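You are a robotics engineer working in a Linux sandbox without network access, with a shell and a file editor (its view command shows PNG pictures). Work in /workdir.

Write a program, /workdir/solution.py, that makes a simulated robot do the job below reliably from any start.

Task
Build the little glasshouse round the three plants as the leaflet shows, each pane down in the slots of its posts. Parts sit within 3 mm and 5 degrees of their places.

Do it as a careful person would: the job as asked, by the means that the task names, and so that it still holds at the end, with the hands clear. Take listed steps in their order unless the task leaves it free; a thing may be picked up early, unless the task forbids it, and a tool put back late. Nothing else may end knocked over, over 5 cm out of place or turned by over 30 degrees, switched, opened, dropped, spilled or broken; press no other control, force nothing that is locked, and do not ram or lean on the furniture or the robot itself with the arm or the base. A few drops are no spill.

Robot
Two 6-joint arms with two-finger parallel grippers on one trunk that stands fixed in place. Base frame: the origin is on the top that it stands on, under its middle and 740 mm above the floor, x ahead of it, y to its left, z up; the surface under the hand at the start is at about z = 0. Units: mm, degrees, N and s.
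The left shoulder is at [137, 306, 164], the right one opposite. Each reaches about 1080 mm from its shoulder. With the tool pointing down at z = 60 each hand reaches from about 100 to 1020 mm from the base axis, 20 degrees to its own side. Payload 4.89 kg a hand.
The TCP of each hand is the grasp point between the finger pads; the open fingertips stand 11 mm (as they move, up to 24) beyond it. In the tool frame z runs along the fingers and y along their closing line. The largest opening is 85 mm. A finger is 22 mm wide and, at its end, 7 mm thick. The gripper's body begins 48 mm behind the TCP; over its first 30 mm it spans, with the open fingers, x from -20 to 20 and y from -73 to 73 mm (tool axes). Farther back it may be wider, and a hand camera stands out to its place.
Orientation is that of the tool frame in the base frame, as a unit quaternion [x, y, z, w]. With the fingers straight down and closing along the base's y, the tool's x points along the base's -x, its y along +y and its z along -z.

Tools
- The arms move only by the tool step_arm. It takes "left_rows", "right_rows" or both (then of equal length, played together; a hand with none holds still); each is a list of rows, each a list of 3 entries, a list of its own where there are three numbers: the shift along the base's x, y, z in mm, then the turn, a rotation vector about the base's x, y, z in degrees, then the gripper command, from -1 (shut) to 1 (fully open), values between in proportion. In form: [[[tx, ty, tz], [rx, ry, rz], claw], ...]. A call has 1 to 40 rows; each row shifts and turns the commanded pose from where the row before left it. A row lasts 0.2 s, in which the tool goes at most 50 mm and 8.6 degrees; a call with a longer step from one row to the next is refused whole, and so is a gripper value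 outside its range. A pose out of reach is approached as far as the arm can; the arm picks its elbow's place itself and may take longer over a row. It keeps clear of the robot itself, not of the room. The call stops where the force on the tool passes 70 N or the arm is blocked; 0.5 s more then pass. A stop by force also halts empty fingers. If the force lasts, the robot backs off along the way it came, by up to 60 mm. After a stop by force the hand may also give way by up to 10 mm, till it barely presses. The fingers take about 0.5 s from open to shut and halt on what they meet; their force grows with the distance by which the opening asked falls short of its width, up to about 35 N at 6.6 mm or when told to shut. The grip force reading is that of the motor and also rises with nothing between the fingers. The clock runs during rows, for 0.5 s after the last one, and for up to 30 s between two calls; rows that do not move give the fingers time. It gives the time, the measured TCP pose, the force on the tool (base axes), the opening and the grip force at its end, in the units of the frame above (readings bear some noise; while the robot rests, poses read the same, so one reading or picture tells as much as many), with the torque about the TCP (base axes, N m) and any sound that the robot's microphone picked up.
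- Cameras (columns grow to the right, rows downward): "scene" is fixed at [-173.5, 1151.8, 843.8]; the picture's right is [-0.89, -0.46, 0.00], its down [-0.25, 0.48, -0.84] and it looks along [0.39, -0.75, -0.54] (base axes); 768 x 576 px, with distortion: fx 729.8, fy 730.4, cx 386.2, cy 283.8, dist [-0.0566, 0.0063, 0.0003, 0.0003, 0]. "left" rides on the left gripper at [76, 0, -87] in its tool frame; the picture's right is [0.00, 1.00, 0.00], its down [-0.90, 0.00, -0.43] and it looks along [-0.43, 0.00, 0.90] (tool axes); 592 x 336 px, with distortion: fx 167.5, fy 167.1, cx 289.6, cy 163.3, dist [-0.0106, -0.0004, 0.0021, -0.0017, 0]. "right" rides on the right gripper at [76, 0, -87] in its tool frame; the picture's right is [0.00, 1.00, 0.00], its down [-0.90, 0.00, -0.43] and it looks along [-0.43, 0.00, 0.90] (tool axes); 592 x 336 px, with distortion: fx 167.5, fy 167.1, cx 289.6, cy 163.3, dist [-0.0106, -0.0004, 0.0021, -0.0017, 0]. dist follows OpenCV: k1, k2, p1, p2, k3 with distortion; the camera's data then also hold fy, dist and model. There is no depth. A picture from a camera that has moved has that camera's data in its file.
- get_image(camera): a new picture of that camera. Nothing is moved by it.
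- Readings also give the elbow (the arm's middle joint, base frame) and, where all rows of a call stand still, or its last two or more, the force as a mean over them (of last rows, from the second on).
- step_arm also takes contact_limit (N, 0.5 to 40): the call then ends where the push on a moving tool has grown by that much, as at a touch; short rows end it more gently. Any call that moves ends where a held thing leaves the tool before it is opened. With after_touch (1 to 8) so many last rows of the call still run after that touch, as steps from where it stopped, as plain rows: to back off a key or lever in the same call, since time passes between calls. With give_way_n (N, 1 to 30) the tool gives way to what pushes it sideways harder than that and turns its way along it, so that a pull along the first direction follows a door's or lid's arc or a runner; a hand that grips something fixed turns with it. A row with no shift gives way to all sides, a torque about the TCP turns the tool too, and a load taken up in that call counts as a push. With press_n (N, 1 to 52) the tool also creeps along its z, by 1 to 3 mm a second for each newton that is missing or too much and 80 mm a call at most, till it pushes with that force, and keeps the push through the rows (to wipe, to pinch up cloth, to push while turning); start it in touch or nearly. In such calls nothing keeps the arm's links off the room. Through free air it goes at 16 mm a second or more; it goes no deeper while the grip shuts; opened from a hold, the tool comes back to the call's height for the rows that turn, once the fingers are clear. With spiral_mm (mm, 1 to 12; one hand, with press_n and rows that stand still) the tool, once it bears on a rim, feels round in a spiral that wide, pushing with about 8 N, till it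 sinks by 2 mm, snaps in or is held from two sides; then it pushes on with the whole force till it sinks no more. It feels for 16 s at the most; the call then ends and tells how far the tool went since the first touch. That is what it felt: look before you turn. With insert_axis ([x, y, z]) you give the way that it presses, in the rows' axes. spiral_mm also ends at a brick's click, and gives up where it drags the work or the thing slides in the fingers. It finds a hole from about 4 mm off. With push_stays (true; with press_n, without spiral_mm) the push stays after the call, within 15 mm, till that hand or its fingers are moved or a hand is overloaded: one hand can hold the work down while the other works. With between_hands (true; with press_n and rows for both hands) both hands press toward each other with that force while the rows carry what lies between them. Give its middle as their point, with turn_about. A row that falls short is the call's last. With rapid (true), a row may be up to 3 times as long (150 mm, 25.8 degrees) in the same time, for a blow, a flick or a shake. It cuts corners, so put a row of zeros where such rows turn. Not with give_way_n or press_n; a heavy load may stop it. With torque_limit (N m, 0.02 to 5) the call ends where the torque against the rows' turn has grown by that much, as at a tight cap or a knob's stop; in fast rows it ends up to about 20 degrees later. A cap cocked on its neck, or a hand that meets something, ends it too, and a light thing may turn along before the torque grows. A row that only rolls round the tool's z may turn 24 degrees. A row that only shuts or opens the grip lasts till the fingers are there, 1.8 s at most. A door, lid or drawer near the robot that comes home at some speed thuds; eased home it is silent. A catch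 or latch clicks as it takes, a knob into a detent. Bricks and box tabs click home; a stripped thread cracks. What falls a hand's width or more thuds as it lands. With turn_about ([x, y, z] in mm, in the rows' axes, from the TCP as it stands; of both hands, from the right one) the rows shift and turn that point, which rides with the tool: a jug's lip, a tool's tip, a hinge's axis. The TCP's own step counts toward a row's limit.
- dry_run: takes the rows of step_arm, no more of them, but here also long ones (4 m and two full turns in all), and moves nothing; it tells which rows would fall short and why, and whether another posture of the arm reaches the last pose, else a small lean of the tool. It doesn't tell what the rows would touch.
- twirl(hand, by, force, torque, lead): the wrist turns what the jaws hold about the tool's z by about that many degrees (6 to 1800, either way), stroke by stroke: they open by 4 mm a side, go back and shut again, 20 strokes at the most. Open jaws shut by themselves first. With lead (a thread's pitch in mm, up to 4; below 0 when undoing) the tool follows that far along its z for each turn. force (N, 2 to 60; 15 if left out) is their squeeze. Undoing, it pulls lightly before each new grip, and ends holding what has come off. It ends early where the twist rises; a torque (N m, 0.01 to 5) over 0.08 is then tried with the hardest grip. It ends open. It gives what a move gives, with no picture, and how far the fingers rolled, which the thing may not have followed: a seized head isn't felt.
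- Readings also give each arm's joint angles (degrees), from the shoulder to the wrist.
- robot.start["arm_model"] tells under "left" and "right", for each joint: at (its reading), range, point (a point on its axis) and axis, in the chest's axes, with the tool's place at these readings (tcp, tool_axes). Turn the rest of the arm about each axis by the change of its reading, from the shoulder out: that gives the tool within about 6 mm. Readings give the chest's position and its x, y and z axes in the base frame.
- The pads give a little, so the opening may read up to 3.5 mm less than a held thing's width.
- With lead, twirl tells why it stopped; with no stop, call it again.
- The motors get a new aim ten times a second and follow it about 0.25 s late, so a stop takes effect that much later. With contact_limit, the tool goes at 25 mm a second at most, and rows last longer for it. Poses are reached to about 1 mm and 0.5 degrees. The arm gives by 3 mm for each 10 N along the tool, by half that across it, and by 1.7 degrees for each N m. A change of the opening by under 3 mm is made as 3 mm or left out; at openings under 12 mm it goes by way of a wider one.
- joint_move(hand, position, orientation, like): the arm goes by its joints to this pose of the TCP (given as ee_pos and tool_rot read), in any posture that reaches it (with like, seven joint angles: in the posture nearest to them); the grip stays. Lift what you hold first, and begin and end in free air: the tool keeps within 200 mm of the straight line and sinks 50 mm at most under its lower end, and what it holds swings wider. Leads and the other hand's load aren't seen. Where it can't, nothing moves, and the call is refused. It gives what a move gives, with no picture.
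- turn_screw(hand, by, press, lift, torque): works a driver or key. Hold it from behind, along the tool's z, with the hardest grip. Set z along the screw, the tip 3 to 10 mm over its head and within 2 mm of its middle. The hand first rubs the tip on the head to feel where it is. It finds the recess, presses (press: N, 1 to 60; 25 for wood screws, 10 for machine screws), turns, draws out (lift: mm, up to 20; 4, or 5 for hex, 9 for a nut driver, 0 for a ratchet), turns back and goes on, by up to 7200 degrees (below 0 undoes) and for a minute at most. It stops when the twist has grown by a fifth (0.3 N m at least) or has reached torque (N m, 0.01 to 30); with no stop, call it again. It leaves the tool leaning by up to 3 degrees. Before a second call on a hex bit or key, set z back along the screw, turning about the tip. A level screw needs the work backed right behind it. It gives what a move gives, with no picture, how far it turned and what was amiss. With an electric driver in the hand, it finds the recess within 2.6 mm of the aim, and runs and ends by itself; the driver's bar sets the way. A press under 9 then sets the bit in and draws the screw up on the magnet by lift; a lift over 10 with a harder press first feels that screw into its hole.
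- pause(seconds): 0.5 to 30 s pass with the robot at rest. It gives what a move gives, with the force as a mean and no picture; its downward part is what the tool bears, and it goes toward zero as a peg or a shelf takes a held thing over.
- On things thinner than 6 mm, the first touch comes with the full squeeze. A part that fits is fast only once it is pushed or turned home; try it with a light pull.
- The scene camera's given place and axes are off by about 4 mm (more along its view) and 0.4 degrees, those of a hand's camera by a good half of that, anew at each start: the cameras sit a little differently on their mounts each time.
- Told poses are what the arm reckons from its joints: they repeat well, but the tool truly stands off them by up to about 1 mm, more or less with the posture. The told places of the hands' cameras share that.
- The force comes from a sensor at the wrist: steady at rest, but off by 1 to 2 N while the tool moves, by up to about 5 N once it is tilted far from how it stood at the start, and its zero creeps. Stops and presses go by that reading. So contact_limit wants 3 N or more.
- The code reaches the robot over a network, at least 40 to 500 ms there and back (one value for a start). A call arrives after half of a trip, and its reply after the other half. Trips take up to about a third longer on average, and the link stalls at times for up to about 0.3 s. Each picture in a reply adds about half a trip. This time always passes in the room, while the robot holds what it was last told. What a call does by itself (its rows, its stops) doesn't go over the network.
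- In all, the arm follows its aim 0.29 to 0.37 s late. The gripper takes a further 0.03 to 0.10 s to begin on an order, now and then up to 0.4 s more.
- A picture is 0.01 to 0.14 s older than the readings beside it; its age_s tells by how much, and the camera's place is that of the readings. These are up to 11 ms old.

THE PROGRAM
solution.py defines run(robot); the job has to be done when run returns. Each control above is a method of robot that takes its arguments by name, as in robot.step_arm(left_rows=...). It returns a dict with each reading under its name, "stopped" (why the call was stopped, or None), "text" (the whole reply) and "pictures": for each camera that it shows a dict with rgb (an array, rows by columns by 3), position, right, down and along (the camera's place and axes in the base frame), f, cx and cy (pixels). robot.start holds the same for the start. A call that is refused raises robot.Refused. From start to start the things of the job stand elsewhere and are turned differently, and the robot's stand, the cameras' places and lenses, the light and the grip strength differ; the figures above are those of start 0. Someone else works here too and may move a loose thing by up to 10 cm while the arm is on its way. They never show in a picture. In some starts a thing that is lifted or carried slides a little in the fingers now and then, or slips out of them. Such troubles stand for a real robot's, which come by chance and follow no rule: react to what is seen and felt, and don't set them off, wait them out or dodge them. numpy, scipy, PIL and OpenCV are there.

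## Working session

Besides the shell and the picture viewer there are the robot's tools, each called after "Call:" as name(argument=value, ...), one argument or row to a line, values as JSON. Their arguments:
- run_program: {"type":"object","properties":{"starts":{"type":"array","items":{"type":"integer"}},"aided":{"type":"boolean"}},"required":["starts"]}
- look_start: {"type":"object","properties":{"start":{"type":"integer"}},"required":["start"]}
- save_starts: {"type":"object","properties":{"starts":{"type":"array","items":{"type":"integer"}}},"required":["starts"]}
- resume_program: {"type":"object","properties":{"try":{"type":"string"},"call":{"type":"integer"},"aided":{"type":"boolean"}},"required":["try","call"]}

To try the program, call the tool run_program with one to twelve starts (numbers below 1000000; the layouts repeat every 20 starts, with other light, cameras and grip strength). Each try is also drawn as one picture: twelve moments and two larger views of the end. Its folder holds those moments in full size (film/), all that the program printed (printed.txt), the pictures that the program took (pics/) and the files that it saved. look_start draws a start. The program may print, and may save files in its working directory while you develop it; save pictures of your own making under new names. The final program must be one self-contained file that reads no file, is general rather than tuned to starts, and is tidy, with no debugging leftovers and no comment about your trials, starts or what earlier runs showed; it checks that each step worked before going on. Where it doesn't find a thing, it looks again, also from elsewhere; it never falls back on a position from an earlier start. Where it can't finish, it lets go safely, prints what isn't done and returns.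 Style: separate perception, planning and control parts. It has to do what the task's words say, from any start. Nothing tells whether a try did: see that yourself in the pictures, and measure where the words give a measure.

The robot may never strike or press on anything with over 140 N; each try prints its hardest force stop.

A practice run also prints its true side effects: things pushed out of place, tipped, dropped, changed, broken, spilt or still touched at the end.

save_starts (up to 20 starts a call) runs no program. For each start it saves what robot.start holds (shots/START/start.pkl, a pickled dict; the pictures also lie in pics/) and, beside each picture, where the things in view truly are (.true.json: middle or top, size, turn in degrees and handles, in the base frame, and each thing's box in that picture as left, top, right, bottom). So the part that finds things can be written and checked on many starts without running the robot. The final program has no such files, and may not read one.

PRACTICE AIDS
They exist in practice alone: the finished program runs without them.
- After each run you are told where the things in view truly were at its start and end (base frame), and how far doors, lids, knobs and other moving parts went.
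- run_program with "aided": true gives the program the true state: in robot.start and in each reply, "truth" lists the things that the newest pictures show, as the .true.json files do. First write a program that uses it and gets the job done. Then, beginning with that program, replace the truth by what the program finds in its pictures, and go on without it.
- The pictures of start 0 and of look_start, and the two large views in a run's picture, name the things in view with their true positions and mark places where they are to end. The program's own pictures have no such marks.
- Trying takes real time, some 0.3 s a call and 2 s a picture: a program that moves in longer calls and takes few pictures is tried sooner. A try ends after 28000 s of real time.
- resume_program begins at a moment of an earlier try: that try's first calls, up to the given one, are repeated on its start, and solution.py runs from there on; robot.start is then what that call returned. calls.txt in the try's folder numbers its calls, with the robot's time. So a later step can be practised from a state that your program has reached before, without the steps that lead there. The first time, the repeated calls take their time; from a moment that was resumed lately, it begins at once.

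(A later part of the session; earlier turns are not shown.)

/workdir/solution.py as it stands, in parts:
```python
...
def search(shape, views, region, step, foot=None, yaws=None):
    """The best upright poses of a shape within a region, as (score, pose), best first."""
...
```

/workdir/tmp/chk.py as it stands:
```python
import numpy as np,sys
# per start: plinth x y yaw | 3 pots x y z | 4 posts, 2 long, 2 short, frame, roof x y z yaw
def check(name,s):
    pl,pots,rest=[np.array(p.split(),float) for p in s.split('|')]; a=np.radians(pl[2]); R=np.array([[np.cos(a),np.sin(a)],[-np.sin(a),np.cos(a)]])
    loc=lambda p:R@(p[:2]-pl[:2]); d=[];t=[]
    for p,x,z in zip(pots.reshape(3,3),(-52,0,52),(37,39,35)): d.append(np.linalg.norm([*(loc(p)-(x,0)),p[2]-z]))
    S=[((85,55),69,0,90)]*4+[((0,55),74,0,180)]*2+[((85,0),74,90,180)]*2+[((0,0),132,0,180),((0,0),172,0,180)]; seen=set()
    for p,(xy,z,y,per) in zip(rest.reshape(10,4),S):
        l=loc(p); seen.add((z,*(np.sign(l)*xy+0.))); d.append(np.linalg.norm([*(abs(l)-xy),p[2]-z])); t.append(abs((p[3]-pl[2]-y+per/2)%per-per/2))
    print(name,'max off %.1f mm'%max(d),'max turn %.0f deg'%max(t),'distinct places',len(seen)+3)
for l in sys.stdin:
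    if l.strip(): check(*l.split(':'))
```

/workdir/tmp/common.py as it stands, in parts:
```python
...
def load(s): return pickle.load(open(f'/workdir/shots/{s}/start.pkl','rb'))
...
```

Call:
run_program(
  starts=[130,131,132,133,134,135,136,137,138,139],
  aided=false,
)

```text
start 130: the program ran to its end; ended at 718 s after 460 calls; force stops 0; side effects: none; picture: runs/037_start130/film.png
truly, at the start (base frame, mm): slate plinth middle [231.0, 15.0, 12.0], turned -172.0 degrees; small maroon houseleek middle [489.0, -89.0, 31.0], turned -58.0 degrees; small spiky haworthia middle [393.0, 139.0, 33.0], turned 12.0 degrees; small red-tipped echeveria middle [391.0, -47.0, 29.0], turned -173.0 degrees; corner post middle [549.0, 343.0, 70.0], turned -97.0 degrees; corner post middle [543.0, 293.0, 70.0], turned -97.0 degrees; corner post middle [537.0, 243.0, 70.0], turned -97.0 degrees; corner post middle [531.0, 194.0, 70.0], turned -97.0 degrees; long pane middle [402.0, 281.0, 56.0], turned -97.0 degrees; long pane middle [363.0, 286.0, 56.0], turned -97.0 degrees; short pane middle [323.0, 291.0, 56.0], turned -97.0 degrees; short pane middle [283.0, 296.0, 56.0], turned -97.0 degrees; eaves frame middle [221.0, -213.0, 8.0], turned 104.0 degrees; gabled roof middle [491.0, -254.0, 39.0], turned -92.0 degrees; glasshouse leaflet middle [682.0, -84.0, 133.0], turned -89.0 degrees; corner post holder middle [540.0, 268.0, 11.0], turned -97.0 degrees
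truly, at the end (base frame, mm): slate plinth middle [231.0, 15.0, 12.0], turned -172.0 degrees; small maroon houseleek middle [281.0, 22.0, 37.0], turned 11.0 degrees; small spiky haworthia middle [231.0, 14.0, 39.0], turned -47.0 degrees; small red-tipped echeveria middle [179.0, 7.0, 35.0], turned -155.0 degrees; corner post middle [323.0, -28.0, 69.0], turned 98.0 degrees; corner post middle [154.0, -52.0, 69.0], turned 98.0 degrees; corner post middle [139.0, 58.0, 69.0], turned 98.0 degrees; corner post middle [307.0, 81.0, 69.0], turned -172.0 degrees; long pane middle [238.0, -40.0, 74.0], turned -172.0 degrees; long pane middle [223.0, 69.0, 74.0], turned -172.0 degrees; short pane middle [315.0, 26.0, 74.0], turned 98.0 degrees; short pane middle [146.0, 3.0, 74.0], turned 98.0 degrees; eaves frame middle [231.0, 14.0, 132.0], turned -172.0 degrees; gabled roof middle [231.0, 15.0, 172.0], turned 8.0 degrees; pane holder middle [359.0, 286.0, 11.0], turned -97.0 degrees
Setback: the yellow pot has moved.
The glasshouse is built.

start 131: the program ran to its end; ended at 695 s after 439 calls; force stops 0; side effects: none; picture: runs/037_start131/film.png
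truly, at the start (base frame, mm): slate plinth middle [348.0, 7.0, 12.0], turned -95.0 degrees; small maroon houseleek middle [494.0, -130.0, 31.0], turned -90.0 degrees; small spiky haworthia middle [197.0, 52.0, 33.0], turned 34.0 degrees; small red-tipped echeveria middle [477.0, -47.0, 29.0], turned 75.0 degrees; corner post middle [545.0, 354.0, 70.0], turned -97.0 degrees; corner post middle [539.0, 304.0, 70.0], turned -97.0 degrees; corner post middle [533.0, 255.0, 70.0], turned -97.0 degrees; corner post middle [527.0, 205.0, 70.0], turned -97.0 degrees; long pane middle [359.0, 281.0, 56.0], turned -77.0 degrees; long pane middle [320.0, 273.0, 56.0], turned -77.0 degrees; short pane middle [281.0, 264.0, 56.0], turned -77.0 degrees; short pane middle [242.0, 255.0, 56.0], turned -77.0 degrees; eaves frame middle [269.0, -279.0, 8.0], turned -29.0 degrees; gabled roof middle [496.0, -284.0, 39.0], turned -88.0 degrees; corner post holder middle [536.0, 279.0, 11.0], turned -97.0 degrees; glasshouse leaflet middle [686.0, -80.0, 133.0], turned -90.0 degrees
truly, at the end (base frame, mm): slate plinth middle [348.0, 7.0, 12.0], turned -95.0 degrees; small maroon houseleek middle [353.0, 59.0, 37.0], turned 85.0 degrees; small spiky haworthia middle [348.0, 8.0, 39.0], turned -55.0 degrees; small red-tipped echeveria middle [344.0, -45.0, 35.0], turned -10.0 degrees; corner post middle [411.0, 87.0, 69.0], turned -96.0 degrees; corner post middle [301.0, 97.0, 69.0], turned 175.0 degrees; corner post middle [395.0, -82.0, 69.0], turned 175.0 degrees; corner post middle [285.0, -73.0, 69.0], turned -5.0 degrees; long pane middle [293.0, 13.0, 74.0], turned -95.0 degrees; long pane middle [402.0, 2.0, 74.0], turned -96.0 degrees; short pane middle [355.0,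 92.0, 74.0], turned -5.0 degrees; short pane middle [339.0, -78.0, 74.0], turned -5.0 degrees; eaves frame middle [348.0, 8.0, 132.0], turned -95.0 degrees; gabled roof middle [348.0, 7.0, 172.0], turned -95.0 degrees; glasshouse leaflet middle [686.0, -80.0, 133.0], turned -90.0 degrees; pane holder middle [305.0, 269.0, 11.0], turned -77.0 degrees
The glasshouse is built.

start 132: the program ran to its end; ended at 726 s after 441 calls; force stops 0; side effects: none; picture: runs/037_start132/film.png
truly, at the start (base frame, mm): slate plinth middle [280.0, -1.0, 12.0], turned 172.0 degrees; small maroon houseleek middle [545.0, -112.0, 31.0], turned -7.0 degrees; small spiky haworthia middle [455.0, 56.0, 33.0], turned 112.0 degrees; small red-tipped echeveria middle [540.0, -2.0, 29.0], turned 8.0 degrees; corner post middle [422.0, 314.0, 70.0], turned -71.0 degrees; corner post middle [438.0, 267.0, 70.0], turned -71.0 degrees; corner post middle [455.0, 220.0, 70.0], turned -71.0 degrees; corner post middle [471.0, 173.0, 70.0], turned -71.0 degrees; long pane middle [304.0, 215.0, 56.0], turned -82.0 degrees; long pane middle [265.0, 210.0, 56.0], turned -82.0 degrees; short pane middle [225.0, 205.0, 56.0], turned -82.0 degrees; short pane middle [185.0, 199.0, 56.0], turned -82.0 degrees; eaves frame middle [127.0, -233.0, 8.0], turned -174.0 degrees; gabled roof middle [478.0, -309.0, 39.0], turned -93.0 degrees; glasshouse leaflet middle [686.0, -80.0, 133.0], turned -90.0 degrees; potted ball-shaped echeveria middle [717.0, 425.0, 42.0], turned -88.0 degrees
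truly, at the end (base frame, mm): slate plinth middle [280.0, -1.0, 12.0], turned 172.0 degrees; small maroon houseleek middle [330.0, -9.0, 37.0], turned -16.0 degrees; small spiky haworthia middle [279.0, -1.0, 39.0], turned 115.0 degrees; small red-tipped echeveria middle [227.0, 6.0, 35.0], turned 3.0 degrees; corner post middle [371.0, 41.0, 69.0], turned 172.0 degrees; corner post middle [203.0, 65.0, 69.0], turned -98.0 degrees; corner post middle [187.0, -43.0, 69.0], turned -98.0 degrees; corner post middle [355.0, -68.0, 69.0], turned -98.0 degrees; long pane middle [271.0, -56.0, 74.0], turned -8.0 degrees; long pane middle [287.0, 53.0, 74.0], turned -8.0 degrees; short pane middle [363.0, -13.0, 74.0], turned -98.0 degrees; short pane middle [196.0, 11.0, 74.0], turned -98.0 degrees; eaves frame middle [279.0, -2.0, 132.0], turned 172.0 degrees; gabled roof middle [279.0, -2.0, 172.0], turned -8.0 degrees; pane holder middle [247.0, 207.0, 11.0], turned -82.0 degrees; corner post holder middle [447.0, 245.0, 11.0], turned -71.0 degrees
The glasshouse is built.

start 133: the program ran to its end; ended at 697 s after 459 calls; force stops 0; side effects: none; picture: runs/037_start133/film.png
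truly, at the start (base frame, mm): slate plinth middle [352.0, 7.0, 12.0], turned 79.0 degrees; small maroon houseleek middle [533.0, -73.0, 31.0], turned 73.0 degrees; small spiky haworthia middle [132.0, 101.0, 33.0], turned -90.0 degrees; small red-tipped echeveria middle [528.0, 7.0, 29.0], turned -107.0 degrees; corner post middle [492.0, 236.0, 70.0], turned -89.0 degrees; corner post middle [493.0, 186.0, 70.0], turned -89.0 degrees; corner post middle [495.0, 136.0, 70.0], turned -89.0 degrees; corner post middle [496.0, 86.0, 70.0], turned -89.0 degrees; long pane middle [435.0, 268.0, 56.0], turned -89.0 degrees; long pane middle [395.0, 267.0, 56.0], turned -89.0 degrees; short pane middle [355.0, 267.0, 56.0], turned -89.0 degrees; short pane middle [315.0, 266.0, 56.0], turned -89.0 degrees; eaves frame middle [260.0, -277.0, 8.0], turned 151.0 degrees; gabled roof middle [494.0, -256.0, 39.0], turned -86.0 degrees; potted yellow-green haworthia middle [732.0, 330.0, 39.0], turned -81.0 degrees; potted ball-shaped echeveria middle [717.0, 425.0, 42.0], turned -88.0 degrees
truly, at the end (base frame, mm): slate plinth middle [352.0, 7.0, 12.0], turned 79.0 degrees; small maroon houseleek middle [342.0, -44.0, 37.0], turned 61.0 degrees; small spiky haworthia middle [352.0, 7.0, 39.0], turned -142.0 degrees; small red-tipped echeveria middle [363.0, 58.0, 35.0], turned 61.0 degrees; corner post middle [423.0, 79.0, 69.0], turned -101.0 degrees; corner post middle [281.0, -66.0, 69.0], turned -12.0 degrees; corner post middle [389.0, -87.0, 69.0], turned -11.0 degrees; corner post middle [315.0, 101.0, 69.0], turned -101.0 degrees; long pane middle [298.0, 17.0, 74.0], turned -101.0 degrees; long pane middle [406.0, -4.0, 74.0], turned -101.0 degrees; short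 pane middle [335.0, -76.0, 74.0], turned -11.0 degrees; short pane middle [369.0, 90.0, 74.0], turned -11.0 degrees; eaves frame middle [353.0, 7.0, 132.0], turned 79.0 degrees; gabled roof middle [353.0, 6.0, 172.0], turned -101.0 degrees; corner post holder middle [494.0, 161.0, 11.0], turned -89.0 degrees; glasshouse leaflet middle [686.0, -80.0, 133.0], turned -90.0 degrees
The glasshouse is built.

start 134: the program ran to its end; ended at 746 s after 433 calls; force stops 0; side effects: none; picture: runs/037_start134/film.png
truly, at the start (base frame, mm): slate plinth middle [320.0, 113.0, 12.0], turned 85.0 degrees; small maroon houseleek middle [533.0, 15.0, 31.0], turned -3.0 degrees; small spiky haworthia middle [486.0, 195.0, 33.0], turned -118.0 degrees; small red-tipped echeveria middle [497.0, 111.0, 29.0], turned 68.0 degrees; corner post middle [519.0, 472.0, 70.0], turned -103.0 degrees; corner post middle [508.0, 423.0, 70.0], turned -103.0 degrees; corner post middle [497.0, 375.0, 70.0], turned -103.0 degrees; corner post middle [485.0, 326.0, 70.0], turned -103.0 degrees; long pane middle [339.0, 408.0, 56.0], turned -63.0 degrees; long pane middle [303.0, 389.0, 56.0], turned -63.0 degrees; short pane middle [268.0, 371.0, 56.0], turned -63.0 degrees; short pane middle [232.0, 353.0, 56.0], turned -63.0 degrees; eaves frame middle [245.0, -172.0, 8.0], turned -154.0 degrees; gabled roof middle [459.0, -139.0, 39.0], turned -92.0 degrees; glasshouse leaflet middle [686.0, 20.0, 133.0], turned -90.0 degrees; corner post holder middle [502.0, 399.0, 11.0], turned -103.0 degrees
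truly, at the end (base frame, mm): slate plinth middle [320.0, 113.0, 12.0], turned 85.0 degrees; small maroon houseleek middle [316.0, 60.0, 37.0], turned -7.0 degrees; small spiky haworthia middle [320.0, 112.0, 39.0], turned 57.0 degrees; small red-tipped echeveria middle [324.0, 165.0, 35.0], turned -7.0 degrees; corner post middle [382.0, 193.0, 69.0], turned -94.0 degrees; corner post middle [258.0, 32.0, 69.0], turned 175.0 degrees; corner post middle [368.0, 23.0, 69.0], turned 175.0 degrees; corner post middle [272.0, 202.0, 69.0], turned -94.0 degrees; long pane middle [375.0, 108.0, 74.0], turned -94.0 degrees; long pane middle [265.0, 116.0, 74.0], turned -95.0 degrees; short pane middle [314.0, 28.0, 74.0], turned -4.0 degrees; short pane middle [326.0, 197.0, 74.0], turned -5.0 degrees; eaves frame middle [320.0, 112.0, 132.0], turned 86.0 degrees; gabled roof middle [320.0, 112.0, 172.0], turned -95.0 degrees; glasshouse leaflet middle [686.0, 20.0, 133.0], turned -90.0 degrees; pane holder middle [306.0, 391.0, 11.0], turned -63.0 degrees
Setback: the short pane has moved.
The glasshouse is built.

start 135: the program ran to its end; ended at 833 s after 475 calls; force stops 0; side effects: none; picture: runs/037_start135/film.png
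truly, at the start (base frame, mm): slate plinth middle [238.0, 92.0, 12.0], turned 61.0 degrees; small maroon houseleek middle [402.0, 174.0, 31.0], turned -29.0 degrees; small spiky haworthia middle [591.0, 355.0, 33.0], turned -179.0 degrees; small red-tipped echeveria middle [452.0, 94.0, 29.0], turned -170.0 degrees; corner post middle [497.0, 425.0, 70.0], turned -90.0 degrees; corner post middle [497.0, 375.0, 70.0], turned -90.0 degrees; corner post middle [497.0, 325.0, 70.0], turned -90.0 degrees; corner post middle [497.0, 275.0, 70.0], turned -90.0 degrees; long pane middle [433.0, 367.0, 56.0], turned -98.0 degrees; long pane middle [394.0, 372.0, 56.0], turned -98.0 degrees; short pane middle [354.0, 377.0, 56.0], turned -98.0 degrees; short pane middle [314.0, 383.0, 56.0], turned -98.0 degrees; eaves frame middle [203.0, -238.0, 8.0], turned -147.0 degrees; gabled roof middle [502.0, -195.0, 39.0], turned -92.0 degrees; glasshouse leaflet middle [685.0, 25.0, 133.0], turned -90.0 degrees; potted ball-shaped echeveria middle [717.0, 525.0, 42.0], turned -88.0 degrees
truly, at the end (base frame, mm): slate plinth middle [238.0, 92.0, 12.0], turned 61.0 degrees; small maroon houseleek middle [212.0, 46.0, 37.0], turned -128.0 degrees; small spiky haworthia middle [238.0, 92.0, 39.0], turned -108.0 degrees; small red-tipped echeveria middle [263.0, 137.0, 35.0], turned 92.0 degrees; corner post middle [327.0, 140.0, 69.0], turned 151.0 degrees; corner post middle [231.0, 193.0, 69.0], turned -119.0 degrees; corner post middle [245.0, -9.0, 69.0], turned -117.0 degrees; corner post middle [149.0, 44.0, 69.0], turned -120.0 degrees; long pane middle [189.0, 119.0, 74.0], turned 61.0 degrees; long pane middle [287.0, 65.0, 74.0], turned 61.0 degrees; short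 pane middle [279.0, 166.0, 74.0], turned 151.0 degrees; short pane middle [196.0, 17.0, 74.0], turned 151.0 degrees; eaves frame middle [238.0, 92.0, 132.0], turned -119.0 degrees; gabled roof middle [238.0, 92.0, 172.0], turned -119.0 degrees
Setback: a part has slipped out of the fingers.
The glasshouse is built.

start 136: the program ran to its end; ended at 787 s after 494 calls; force stops 0; side effects: none; picture: runs/037_start136/film.png
truly, at the start (base frame, mm): slate plinth middle [193.0, 52.0, 12.0], turned 80.0 degrees; small maroon houseleek middle [406.0, 153.0, 31.0], turned -65.0 degrees; small spiky haworthia middle [399.0, 28.0, 33.0], turned -163.0 degrees; small red-tipped echeveria middle [576.0, 271.0, 29.0], turned -52.0 degrees; corner post middle [385.0, 377.0, 70.0], turned -87.0 degrees; corner post middle [388.0, 327.0, 70.0], turned -87.0 degrees; corner post middle [391.0, 277.0, 70.0], turned -87.0 degrees; corner post middle [393.0, 227.0, 70.0], turned -87.0 degrees; long pane middle [319.0, 315.0, 56.0], turned -93.0 degrees; long pane middle [279.0, 317.0, 56.0], turned -93.0 degrees; short pane middle [239.0, 318.0, 56.0], turned -93.0 degrees; short pane middle [199.0, 320.0, 56.0], turned -93.0 degrees; eaves frame middle [195.0, -234.0, 8.0], turned 60.0 degrees; gabled roof middle [447.0, -186.0, 39.0], turned -94.0 degrees; glasshouse leaflet middle [636.0, -30.0, 133.0], turned -90.0 degrees; pane holder middle [257.0, 317.0, 11.0], turned -93.0 degrees
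truly, at the end (base frame, mm): slate plinth middle [193.0, 52.0, 12.0], turned 80.0 degrees; small maroon houseleek middle [183.0, 0.0, 37.0], turned 105.0 degrees; small spiky haworthia middle [193.0, 52.0, 39.0], turned 137.0 degrees; small red-tipped echeveria middle [202.0, 103.0, 35.0], turned -92.0 degrees; corner post middle [262.0, 125.0, 69.0], turned -100.0 degrees; corner post middle [154.0, 145.0, 69.0], turned 170.0 degrees; corner post middle [124.0, -22.0, 69.0], turned -10.0 degrees; corner post middle [232.0, -42.0, 69.0], turned -100.0 degrees; long pane middle [247.0, 41.0, 74.0], turned 80.0 degrees; long pane middle [139.0, 61.0, 74.0], turned 79.0 degrees; short pane middle [208.0, 136.0, 74.0], turned 169.0 degrees; short pane middle [178.0, -31.0, 74.0], turned 169.0 degrees; eaves frame middle [193.0, 52.0, 132.0], turned 80.0 degrees; gabled roof middle [193.0, 51.0, 172.0], turned -100.0 degrees; pane holder middle [267.0, 317.0, 11.0], turned -92.0 degrees
The glasshouse is built.

start 137: the program ran to its end; ended at 785 s after 446 calls; force stops 0; side effects: none; picture: runs/037_start137/film.png
truly, at the start (base frame, mm): slate plinth middle [316.0, -69.0, 12.0], turned 82.0 degrees; small maroon houseleek middle [530.0, -118.0, 31.0], turned 12.0 degrees; small spiky haworthia middle [453.0, 115.0, 33.0], turned 156.0 degrees; small red-tipped echeveria middle [591.0, 257.0, 29.0], turned -150.0 degrees; corner post middle [487.0, 346.0, 70.0], turned -95.0 degrees; corner post middle [483.0, 296.0, 70.0], turned -95.0 degrees; corner post middle [478.0, 246.0, 70.0], turned -95.0 degrees; corner post middle [474.0, 196.0, 70.0], turned -95.0 degrees; long pane middle [303.0, 225.0, 56.0], turned -59.0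 degrees; long pane middle [269.0, 204.0, 56.0], turned -59.0 degrees; short pane middle [234.0, 183.0, 56.0], turned -59.0 degrees; short pane middle [200.0, 162.0, 56.0], turned -59.0 degrees; eaves frame middle [302.0, -321.0, 8.0], turned -104.0 degrees; gabled roof middle [502.0, -290.0, 39.0], turned -88.0 degrees; glasshouse leaflet middle [686.0, -80.0, 133.0], turned -90.0 degrees; corner post holder middle [481.0, 271.0, 11.0], turned -95.0 degrees
truly, at the end (base frame, mm): slate plinth middle [316.0, -69.0, 12.0], turned 82.0 degrees; small maroon houseleek middle [308.0, -120.0, 37.0], turned -116.0 degrees; small spiky haworthia middle [316.0, -69.0, 39.0], turned -22.0 degrees; small red-tipped echeveria middle [323.0, -18.0, 35.0], turned -88.0 degrees; corner post middle [382.0, 7.0, 69.0], turned -98.0 degrees; corner post middle [273.0, 23.0, 69.0], turned 172.0 degrees; corner post middle [358.0, -161.0, 69.0], turned -8.0 degrees; corner post middle [249.0, -146.0, 69.0], turned -8.0 degrees; long pane middle [261.0, -62.0, 74.0], turned -98.0 degrees; long pane middle [370.0, -78.0, 74.0], turned -98.0 degrees; short pane middle [327.0, 15.0, 74.0], turned -8.0 degrees; short pane middle [303.0, -153.0, 74.0], turned -8.0 degrees; eaves frame middle [316.0, -69.0, 132.0], turned -98.0 degrees; gabled roof middle [316.0, -70.0, 172.0], turned -98.0 degrees; pane holder middle [264.0, 202.0, 11.0], turned -59.0 degrees; glasshouse leaflet middle [686.0, -80.0, 133.0], turned -90.0 degrees
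Setback: the corner post has moved.
The glasshouse is built.

start 138: the program ran to its end; ended at 707 s after 430 calls; force stops 0; side effects: none; picture: runs/037_start138/film.png
truly, at the start (base frame, mm): slate plinth middle [260.0, -123.0, 12.0], turned -33.0 degrees; small maroon houseleek middle [451.0, -78.0, 31.0], turned -6.0 degrees; small spiky haworthia middle [340.0, 394.0, 33.0], turned -148.0 degrees; small red-tipped echeveria middle [314.0, 52.0, 29.0], turned 70.0 degrees; corner post middle [517.0, 211.0, 70.0], turned -106.0 degrees; corner post middle [503.0, 163.0, 70.0], turned -106.0 degrees; corner post middle [490.0, 114.0, 70.0], turned -106.0 degrees; corner post middle [476.0, 66.0, 70.0], turned -106.0 degrees; long pane middle [331.0, 227.0, 56.0], turned -75.0 degrees; long pane middle [292.0, 217.0, 56.0], turned -75.0 degrees; short pane middle [253.0, 207.0, 56.0], turned -75.0 degrees; short pane middle [215.0, 197.0, 56.0], turned -75.0 degrees; eaves frame middle [255.0, -434.0, 8.0], turned 104.0 degrees; gabled roof middle [504.0, -284.0, 39.0], turned -88.0 degrees; corner post holder middle [497.0, 139.0, 11.0], turned -106.0 degrees; glasshouse leaflet middle [686.0, -130.0, 133.0], turned -90.0 degrees
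truly, at the end (base frame, mm): slate plinth middle [260.0, -123.0, 12.0], turned -33.0 degrees; small maroon houseleek middle [217.0, -95.0, 37.0], turned -39.0 degrees; small spiky haworthia middle [260.0, -123.0, 39.0], turned -102.0 degrees; small red-tipped echeveria middle [303.0, -153.0, 35.0], turned 156.0 degrees; corner post middle [361.0, -124.0, 69.0], turned 147.0 degrees; corner post middle [219.0, -30.0, 69.0], turned -123.0 degrees; corner post middle [301.0, -216.0, 69.0], turned -124.0 degrees; corner post middle [159.0, -123.0, 69.0], turned -123.0 degrees; long pane middle [230.0, -170.0, 74.0], turned -33.0 degrees; long pane middle [291.0, -78.0, 74.0], turned -33.0 degrees; short pane middle [331.0, -171.0, 74.0], turned -123.0 degrees; short pane middle [189.0, -76.0, 74.0], turned -123.0 degrees; eaves frame middle [260.0, -124.0, 132.0], turned 147.0 degrees; gabled roof middle [261.0, -124.0, 172.0], turned -33.0 degrees; glasshouse leaflet middle [686.0, -130.0, 133.0], turned -90.0 degrees
Setback: the blue pot has moved.
The glasshouse is built.

start 139: the program ran to its end; ended at 743 s after 461 calls; force stops 0; side effects: none; picture: runs/037_start139/film.png
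truly, at the start (base frame, mm): slate plinth middle [320.0, -44.0, 12.0], turned -92.0 degrees; small maroon houseleek middle [499.0, -104.0, 31.0], turned 141.0 degrees; small spiky haworthia middle [152.0, 208.0, 33.0], turned -130.0 degrees; small red-tipped echeveria middle [454.0, 15.0, 29.0], turned 169.0 degrees; corner post middle [555.0, 286.0, 70.0], turned -83.0 degrees; corner post middle [560.0, 236.0, 70.0], turned -83.0 degrees; corner post middle [566.0, 187.0, 70.0], turned -83.0 degrees; corner post middle [572.0, 137.0, 70.0], turned -83.0 degrees; long pane middle [428.0, 182.0, 56.0], turned -94.0 degrees; long pane middle [388.0, 184.0, 56.0], turned -94.0 degrees; short pane middle [348.0, 187.0, 56.0], turned -94.0 degrees; short pane middle [308.0, 190.0, 56.0], turned -94.0 degrees; eaves frame middle [234.0, -337.0, 8.0], turned 126.0 degrees; gabled roof middle [480.0, -310.0, 39.0], turned -94.0 degrees; glasshouse leaflet middle [686.0, -130.0, 133.0], turned -90.0 degrees; corner post holder middle [563.0, 212.0, 11.0], turned -83.0 degrees
truly, at the end (base frame, mm): slate plinth middle [320.0, -44.0, 12.0], turned -92.0 degrees; small maroon houseleek middle [321.0, 7.0, 37.0], turned -38.0 degrees; small spiky haworthia middle [321.0, -45.0, 39.0], turned -109.0 degrees; small red-tipped echeveria middle [318.0, -96.0, 35.0], turned -122.0 degrees; corner post middle [373.0, -131.0, 69.0], turned -92.0 degrees; corner post middle [263.0, -128.0, 69.0], turned 178.0 degrees; corner post middle [267.0, 42.0, 69.0], turned 178.0 degrees; corner post middle [378.0, 39.0, 69.0], turned 178.0 degrees; long pane middle [265.0, -42.0, 74.0], turned -91.0 degrees; long pane middle [375.0, -45.0, 74.0], turned -91.0 degrees; short pane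 middle [323.0, 40.0, 74.0], turned -1.0 degrees; short pane middle [319.0, -129.0, 74.0], turned -2.0 degrees; eaves frame middle [321.0, -44.0, 132.0], turned 88.0 degrees; gabled roof middle [321.0, -44.0, 172.0], turned -91.0 degrees; pane holder middle [372.0, 185.0, 11.0], turned -94.0 degrees; glasshouse leaflet middle [686.0, -130.0, 133.0], turned -90.0 degrees
The glasshouse is built.
```

```bash
cd /workdir; python tmp/chk.py <<'EOF'
130:231 15 -172|281 22 37 231 14 39 179 7 35|323 -28 69 98 154 -52 69 98 139 58 69 98 307 81 69 -172 238 -40 74 -172 223 69 74 -172 315 26 74 98 146 3 74 98 231 14 132 -172 231 15 172 8
131:348 7 -95|353 59 37 348 8 39 344 -45 35|411 87 69 -96 301 97 69 175 395 -82 69 175 285 -73 69 -5 293 13 74 -95 402 2 74 -96 355 92 74 -5 339 -78 74 -5 348 8 132 -95 348 7 172 -95
132:280 -1 172|330 -9 37 279 -1 39 227 6 35|371 41 69 172 203 65 69 -98 187 -43 69 -98 355 -68 69 -98 271 -56 74 -8 287 53 74 -8 363 -13 74 -98 196 11 74 -98 279 -2 132 172 279 -2 172 -8
133:352 7 79|342 -44 37 352 7 39 363 58 35|423 79 69 -101 281 -66 69 -12 389 -87 69 -11 315 101 69 -101 298 17 74 -101 406 -4 74 -101 335 -76 74 -11 369 90 74 -11 353 7 132 79 353 6 172 -101
134:320 113 85|316 60 37 320 112 39 324 165 35|382 193 69 -94 258 32 69 175 368 23 69 175 272 202 69 -94 375 108 74 -94 265 116 74 -95 314 28 74 -4 326 197 74 -5 320 112 132 86 320 112 172 -95
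135:238 92 61|212 46 37 238 92 39 263 137 35|327 140 69 151 231 193 69 -119 245 -9 69 -117 149 44 69 -120 189 119 74 61 287 65 74 61 279 166 74 151 196 17 74 151 238 92 132 -119 238 92 172 -119
136:193 52 80|183 0 37 193 52 39 202 103 35|262 125 69 -100 154 145 69 170 124 -22 69 -10 232 -42 69 -100 247 41 74 80 139 61 74 79 208 136 74 169 178 -31 74 169 193 52 132 80 193 51 172 -100
137:316 -69 82|308 -120 37 316 -69 39 323 -18 35|382 7 69 -98 273 23 69 172 358 -161 69 -8 249 -146 69 -8 261 -62 74 -98 370 -78 74 -98 327 15 74 -8 303 -153 74 -8 316 -69 132 -98 316 -70 172 -98
138:260 -123 -33|217 -95 37 260 -123 39 303 -153 35|361 -124 69 147 219 -30 69 -123 301 -216 69 -124 159 -123 69 -123 230 -170 74 -33 291 -78 74 -33 331 -171 74 -123 189 -76 74 -123 260 -124 132 147 261 -124 172 -33
139:320 -44 -92|321 7 37 321 -45 39 318 -96 35|373 -131 69 -92 263 -128 69 178 267 42 69 178 378 39 69 178 265 -42 74 -91 375 -45 74 -91 323 40 74 -1 319 -129 74 -2 321 -44 132 88 321 -44 172 -91
EOF
python - <<'EOF'
import json,glob,re
d='/workdir/runs/037_start135'
for f in sorted(glob.glob(d+'/pics/*_left.json')):
    j=json.load(open(f)); n=int(re.search(r'(\d+)_left',f)[1])
    print(n,[round(v) for v in j['position']],end='; ')
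EOF
echo; cmp solution.py tmp/solution_v3.py && echo final
```

```text
130 max off 1.5 mm max turn 0 deg distinct places 13
131 max off 1.6 mm max turn 1 deg distinct places 13
132 max off 1.7 mm max turn 0 deg distinct places 13
133 max off 1.4 mm max turn 1 deg distinct places 13
134 max off 1.8 mm max turn 1 deg distinct places 13
135 max off 1.0 mm max turn 2 deg distinct places 13
136 max off 1.5 mm max turn 1 deg distinct places 13
137 max off 1.4 mm max turn 0 deg distinct places 13
138 max off 1.8 mm max turn 1 deg distinct places 13
139 max off 2.0 mm max turn 1 deg distinct places 13
0 [514, 468, 407]; 7 [443, 331, 416]; 9 [279, 331, 433]; 12 [268, 61, 433]; 14 [248, -209, 433]; 17 [423, -209, 417]; 19 [443, 61, 416]; 23 [254, 132, 262]; 27 [72, 180, 262]; 31 [212, 50, 262]; 35 [330, 201, 352]; 39 [330, 199, 189]; 53 [329, 202, 127]; 59 [248, 116, 176]; 74 [255, 124, 267]; 79 [666, 345, 351]; 83 [663, 342, 189]; 92 [664, 343, 129]; 99 [273, 159, 175]; 113 [255, 124, 266]; 117 [384, 123, 351]; 120 [381, 121, 189]; 132 [381, 121, 129]; 138 [297, 205, 175]; 147 [255, 124, 267]; 151 [496, 250, 351]; 154 [496, 250, 255]; 174 [418, 281, 386]; 176 [254, 281, 403]; 178 [243, 11, 403]; 181 [223, -258, 403]; 183 [399, -258, 387]; 185 [418, 10, 387]; 189 [333, 204, 352]; 192 [336, 206, 247]; 207 [178, 28, 233]; 220 [206, 110, 304]; 224 [419, 275, 351]; 227 [421, 275, 255]; 242 [82, 82, 234]; 255 [207, 110, 304]; 258 [495, 349, 352]; 261 [494, 350, 255]; 277 [260, 178, 234]; 289 [207, 110, 303]; 293 [419, 375, 352]; 296 [420, 375, 254]; 311 [162, 231, 234]; 323 [206, 111, 304]; 327 [384, 298, 351]; 330 [384, 298, 243]; 338 [384, 298, 182]; 343 [321, 132, 331]; 357 [255, 124, 295]; 360 [422, 290, 351]; 363 [421, 294, 242]; 371 [422, 294, 182]; 377 [224, 186, 330]; 391 [256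, 125, 294]; 394 [305, 308, 352]; 397 [308, 306, 243]; 409 [310, 309, 183]; 413 [129, 55, 331]; 429 [206, 110, 294]; 432 [347, 304, 352]; 435 [355, 302, 242]; 443 [356, 302, 182]; 448 [212, 203, 331]; 461 [206, 112, 295]; 464 [234, -149, 352]; 468 [234, -150, 172]; 476 [235, -150, 113]; 479 [226, 185, 352]; 481 [225, 186, 274]; 494 [254, 124, 312]; 497 [505, -119, 352]; 500 [505, -119, 230]; 507 [505, -118, 170]; 510 [274, 160, 352]; 512 [274, 160, 335]; 525 [255, 125, 382]; 
final
```

View /workdir/runs/037_start135/film.png

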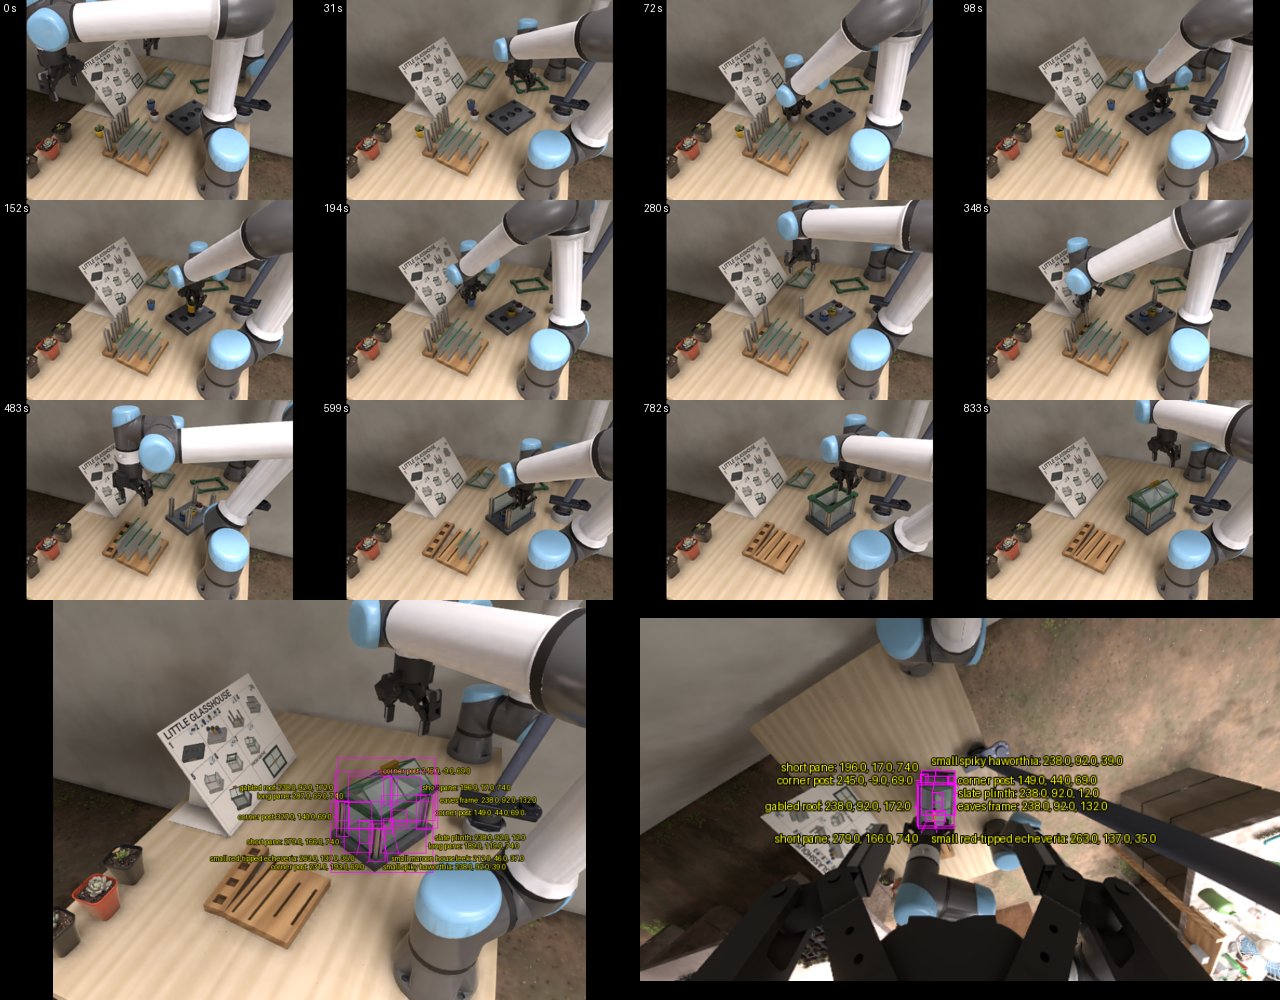

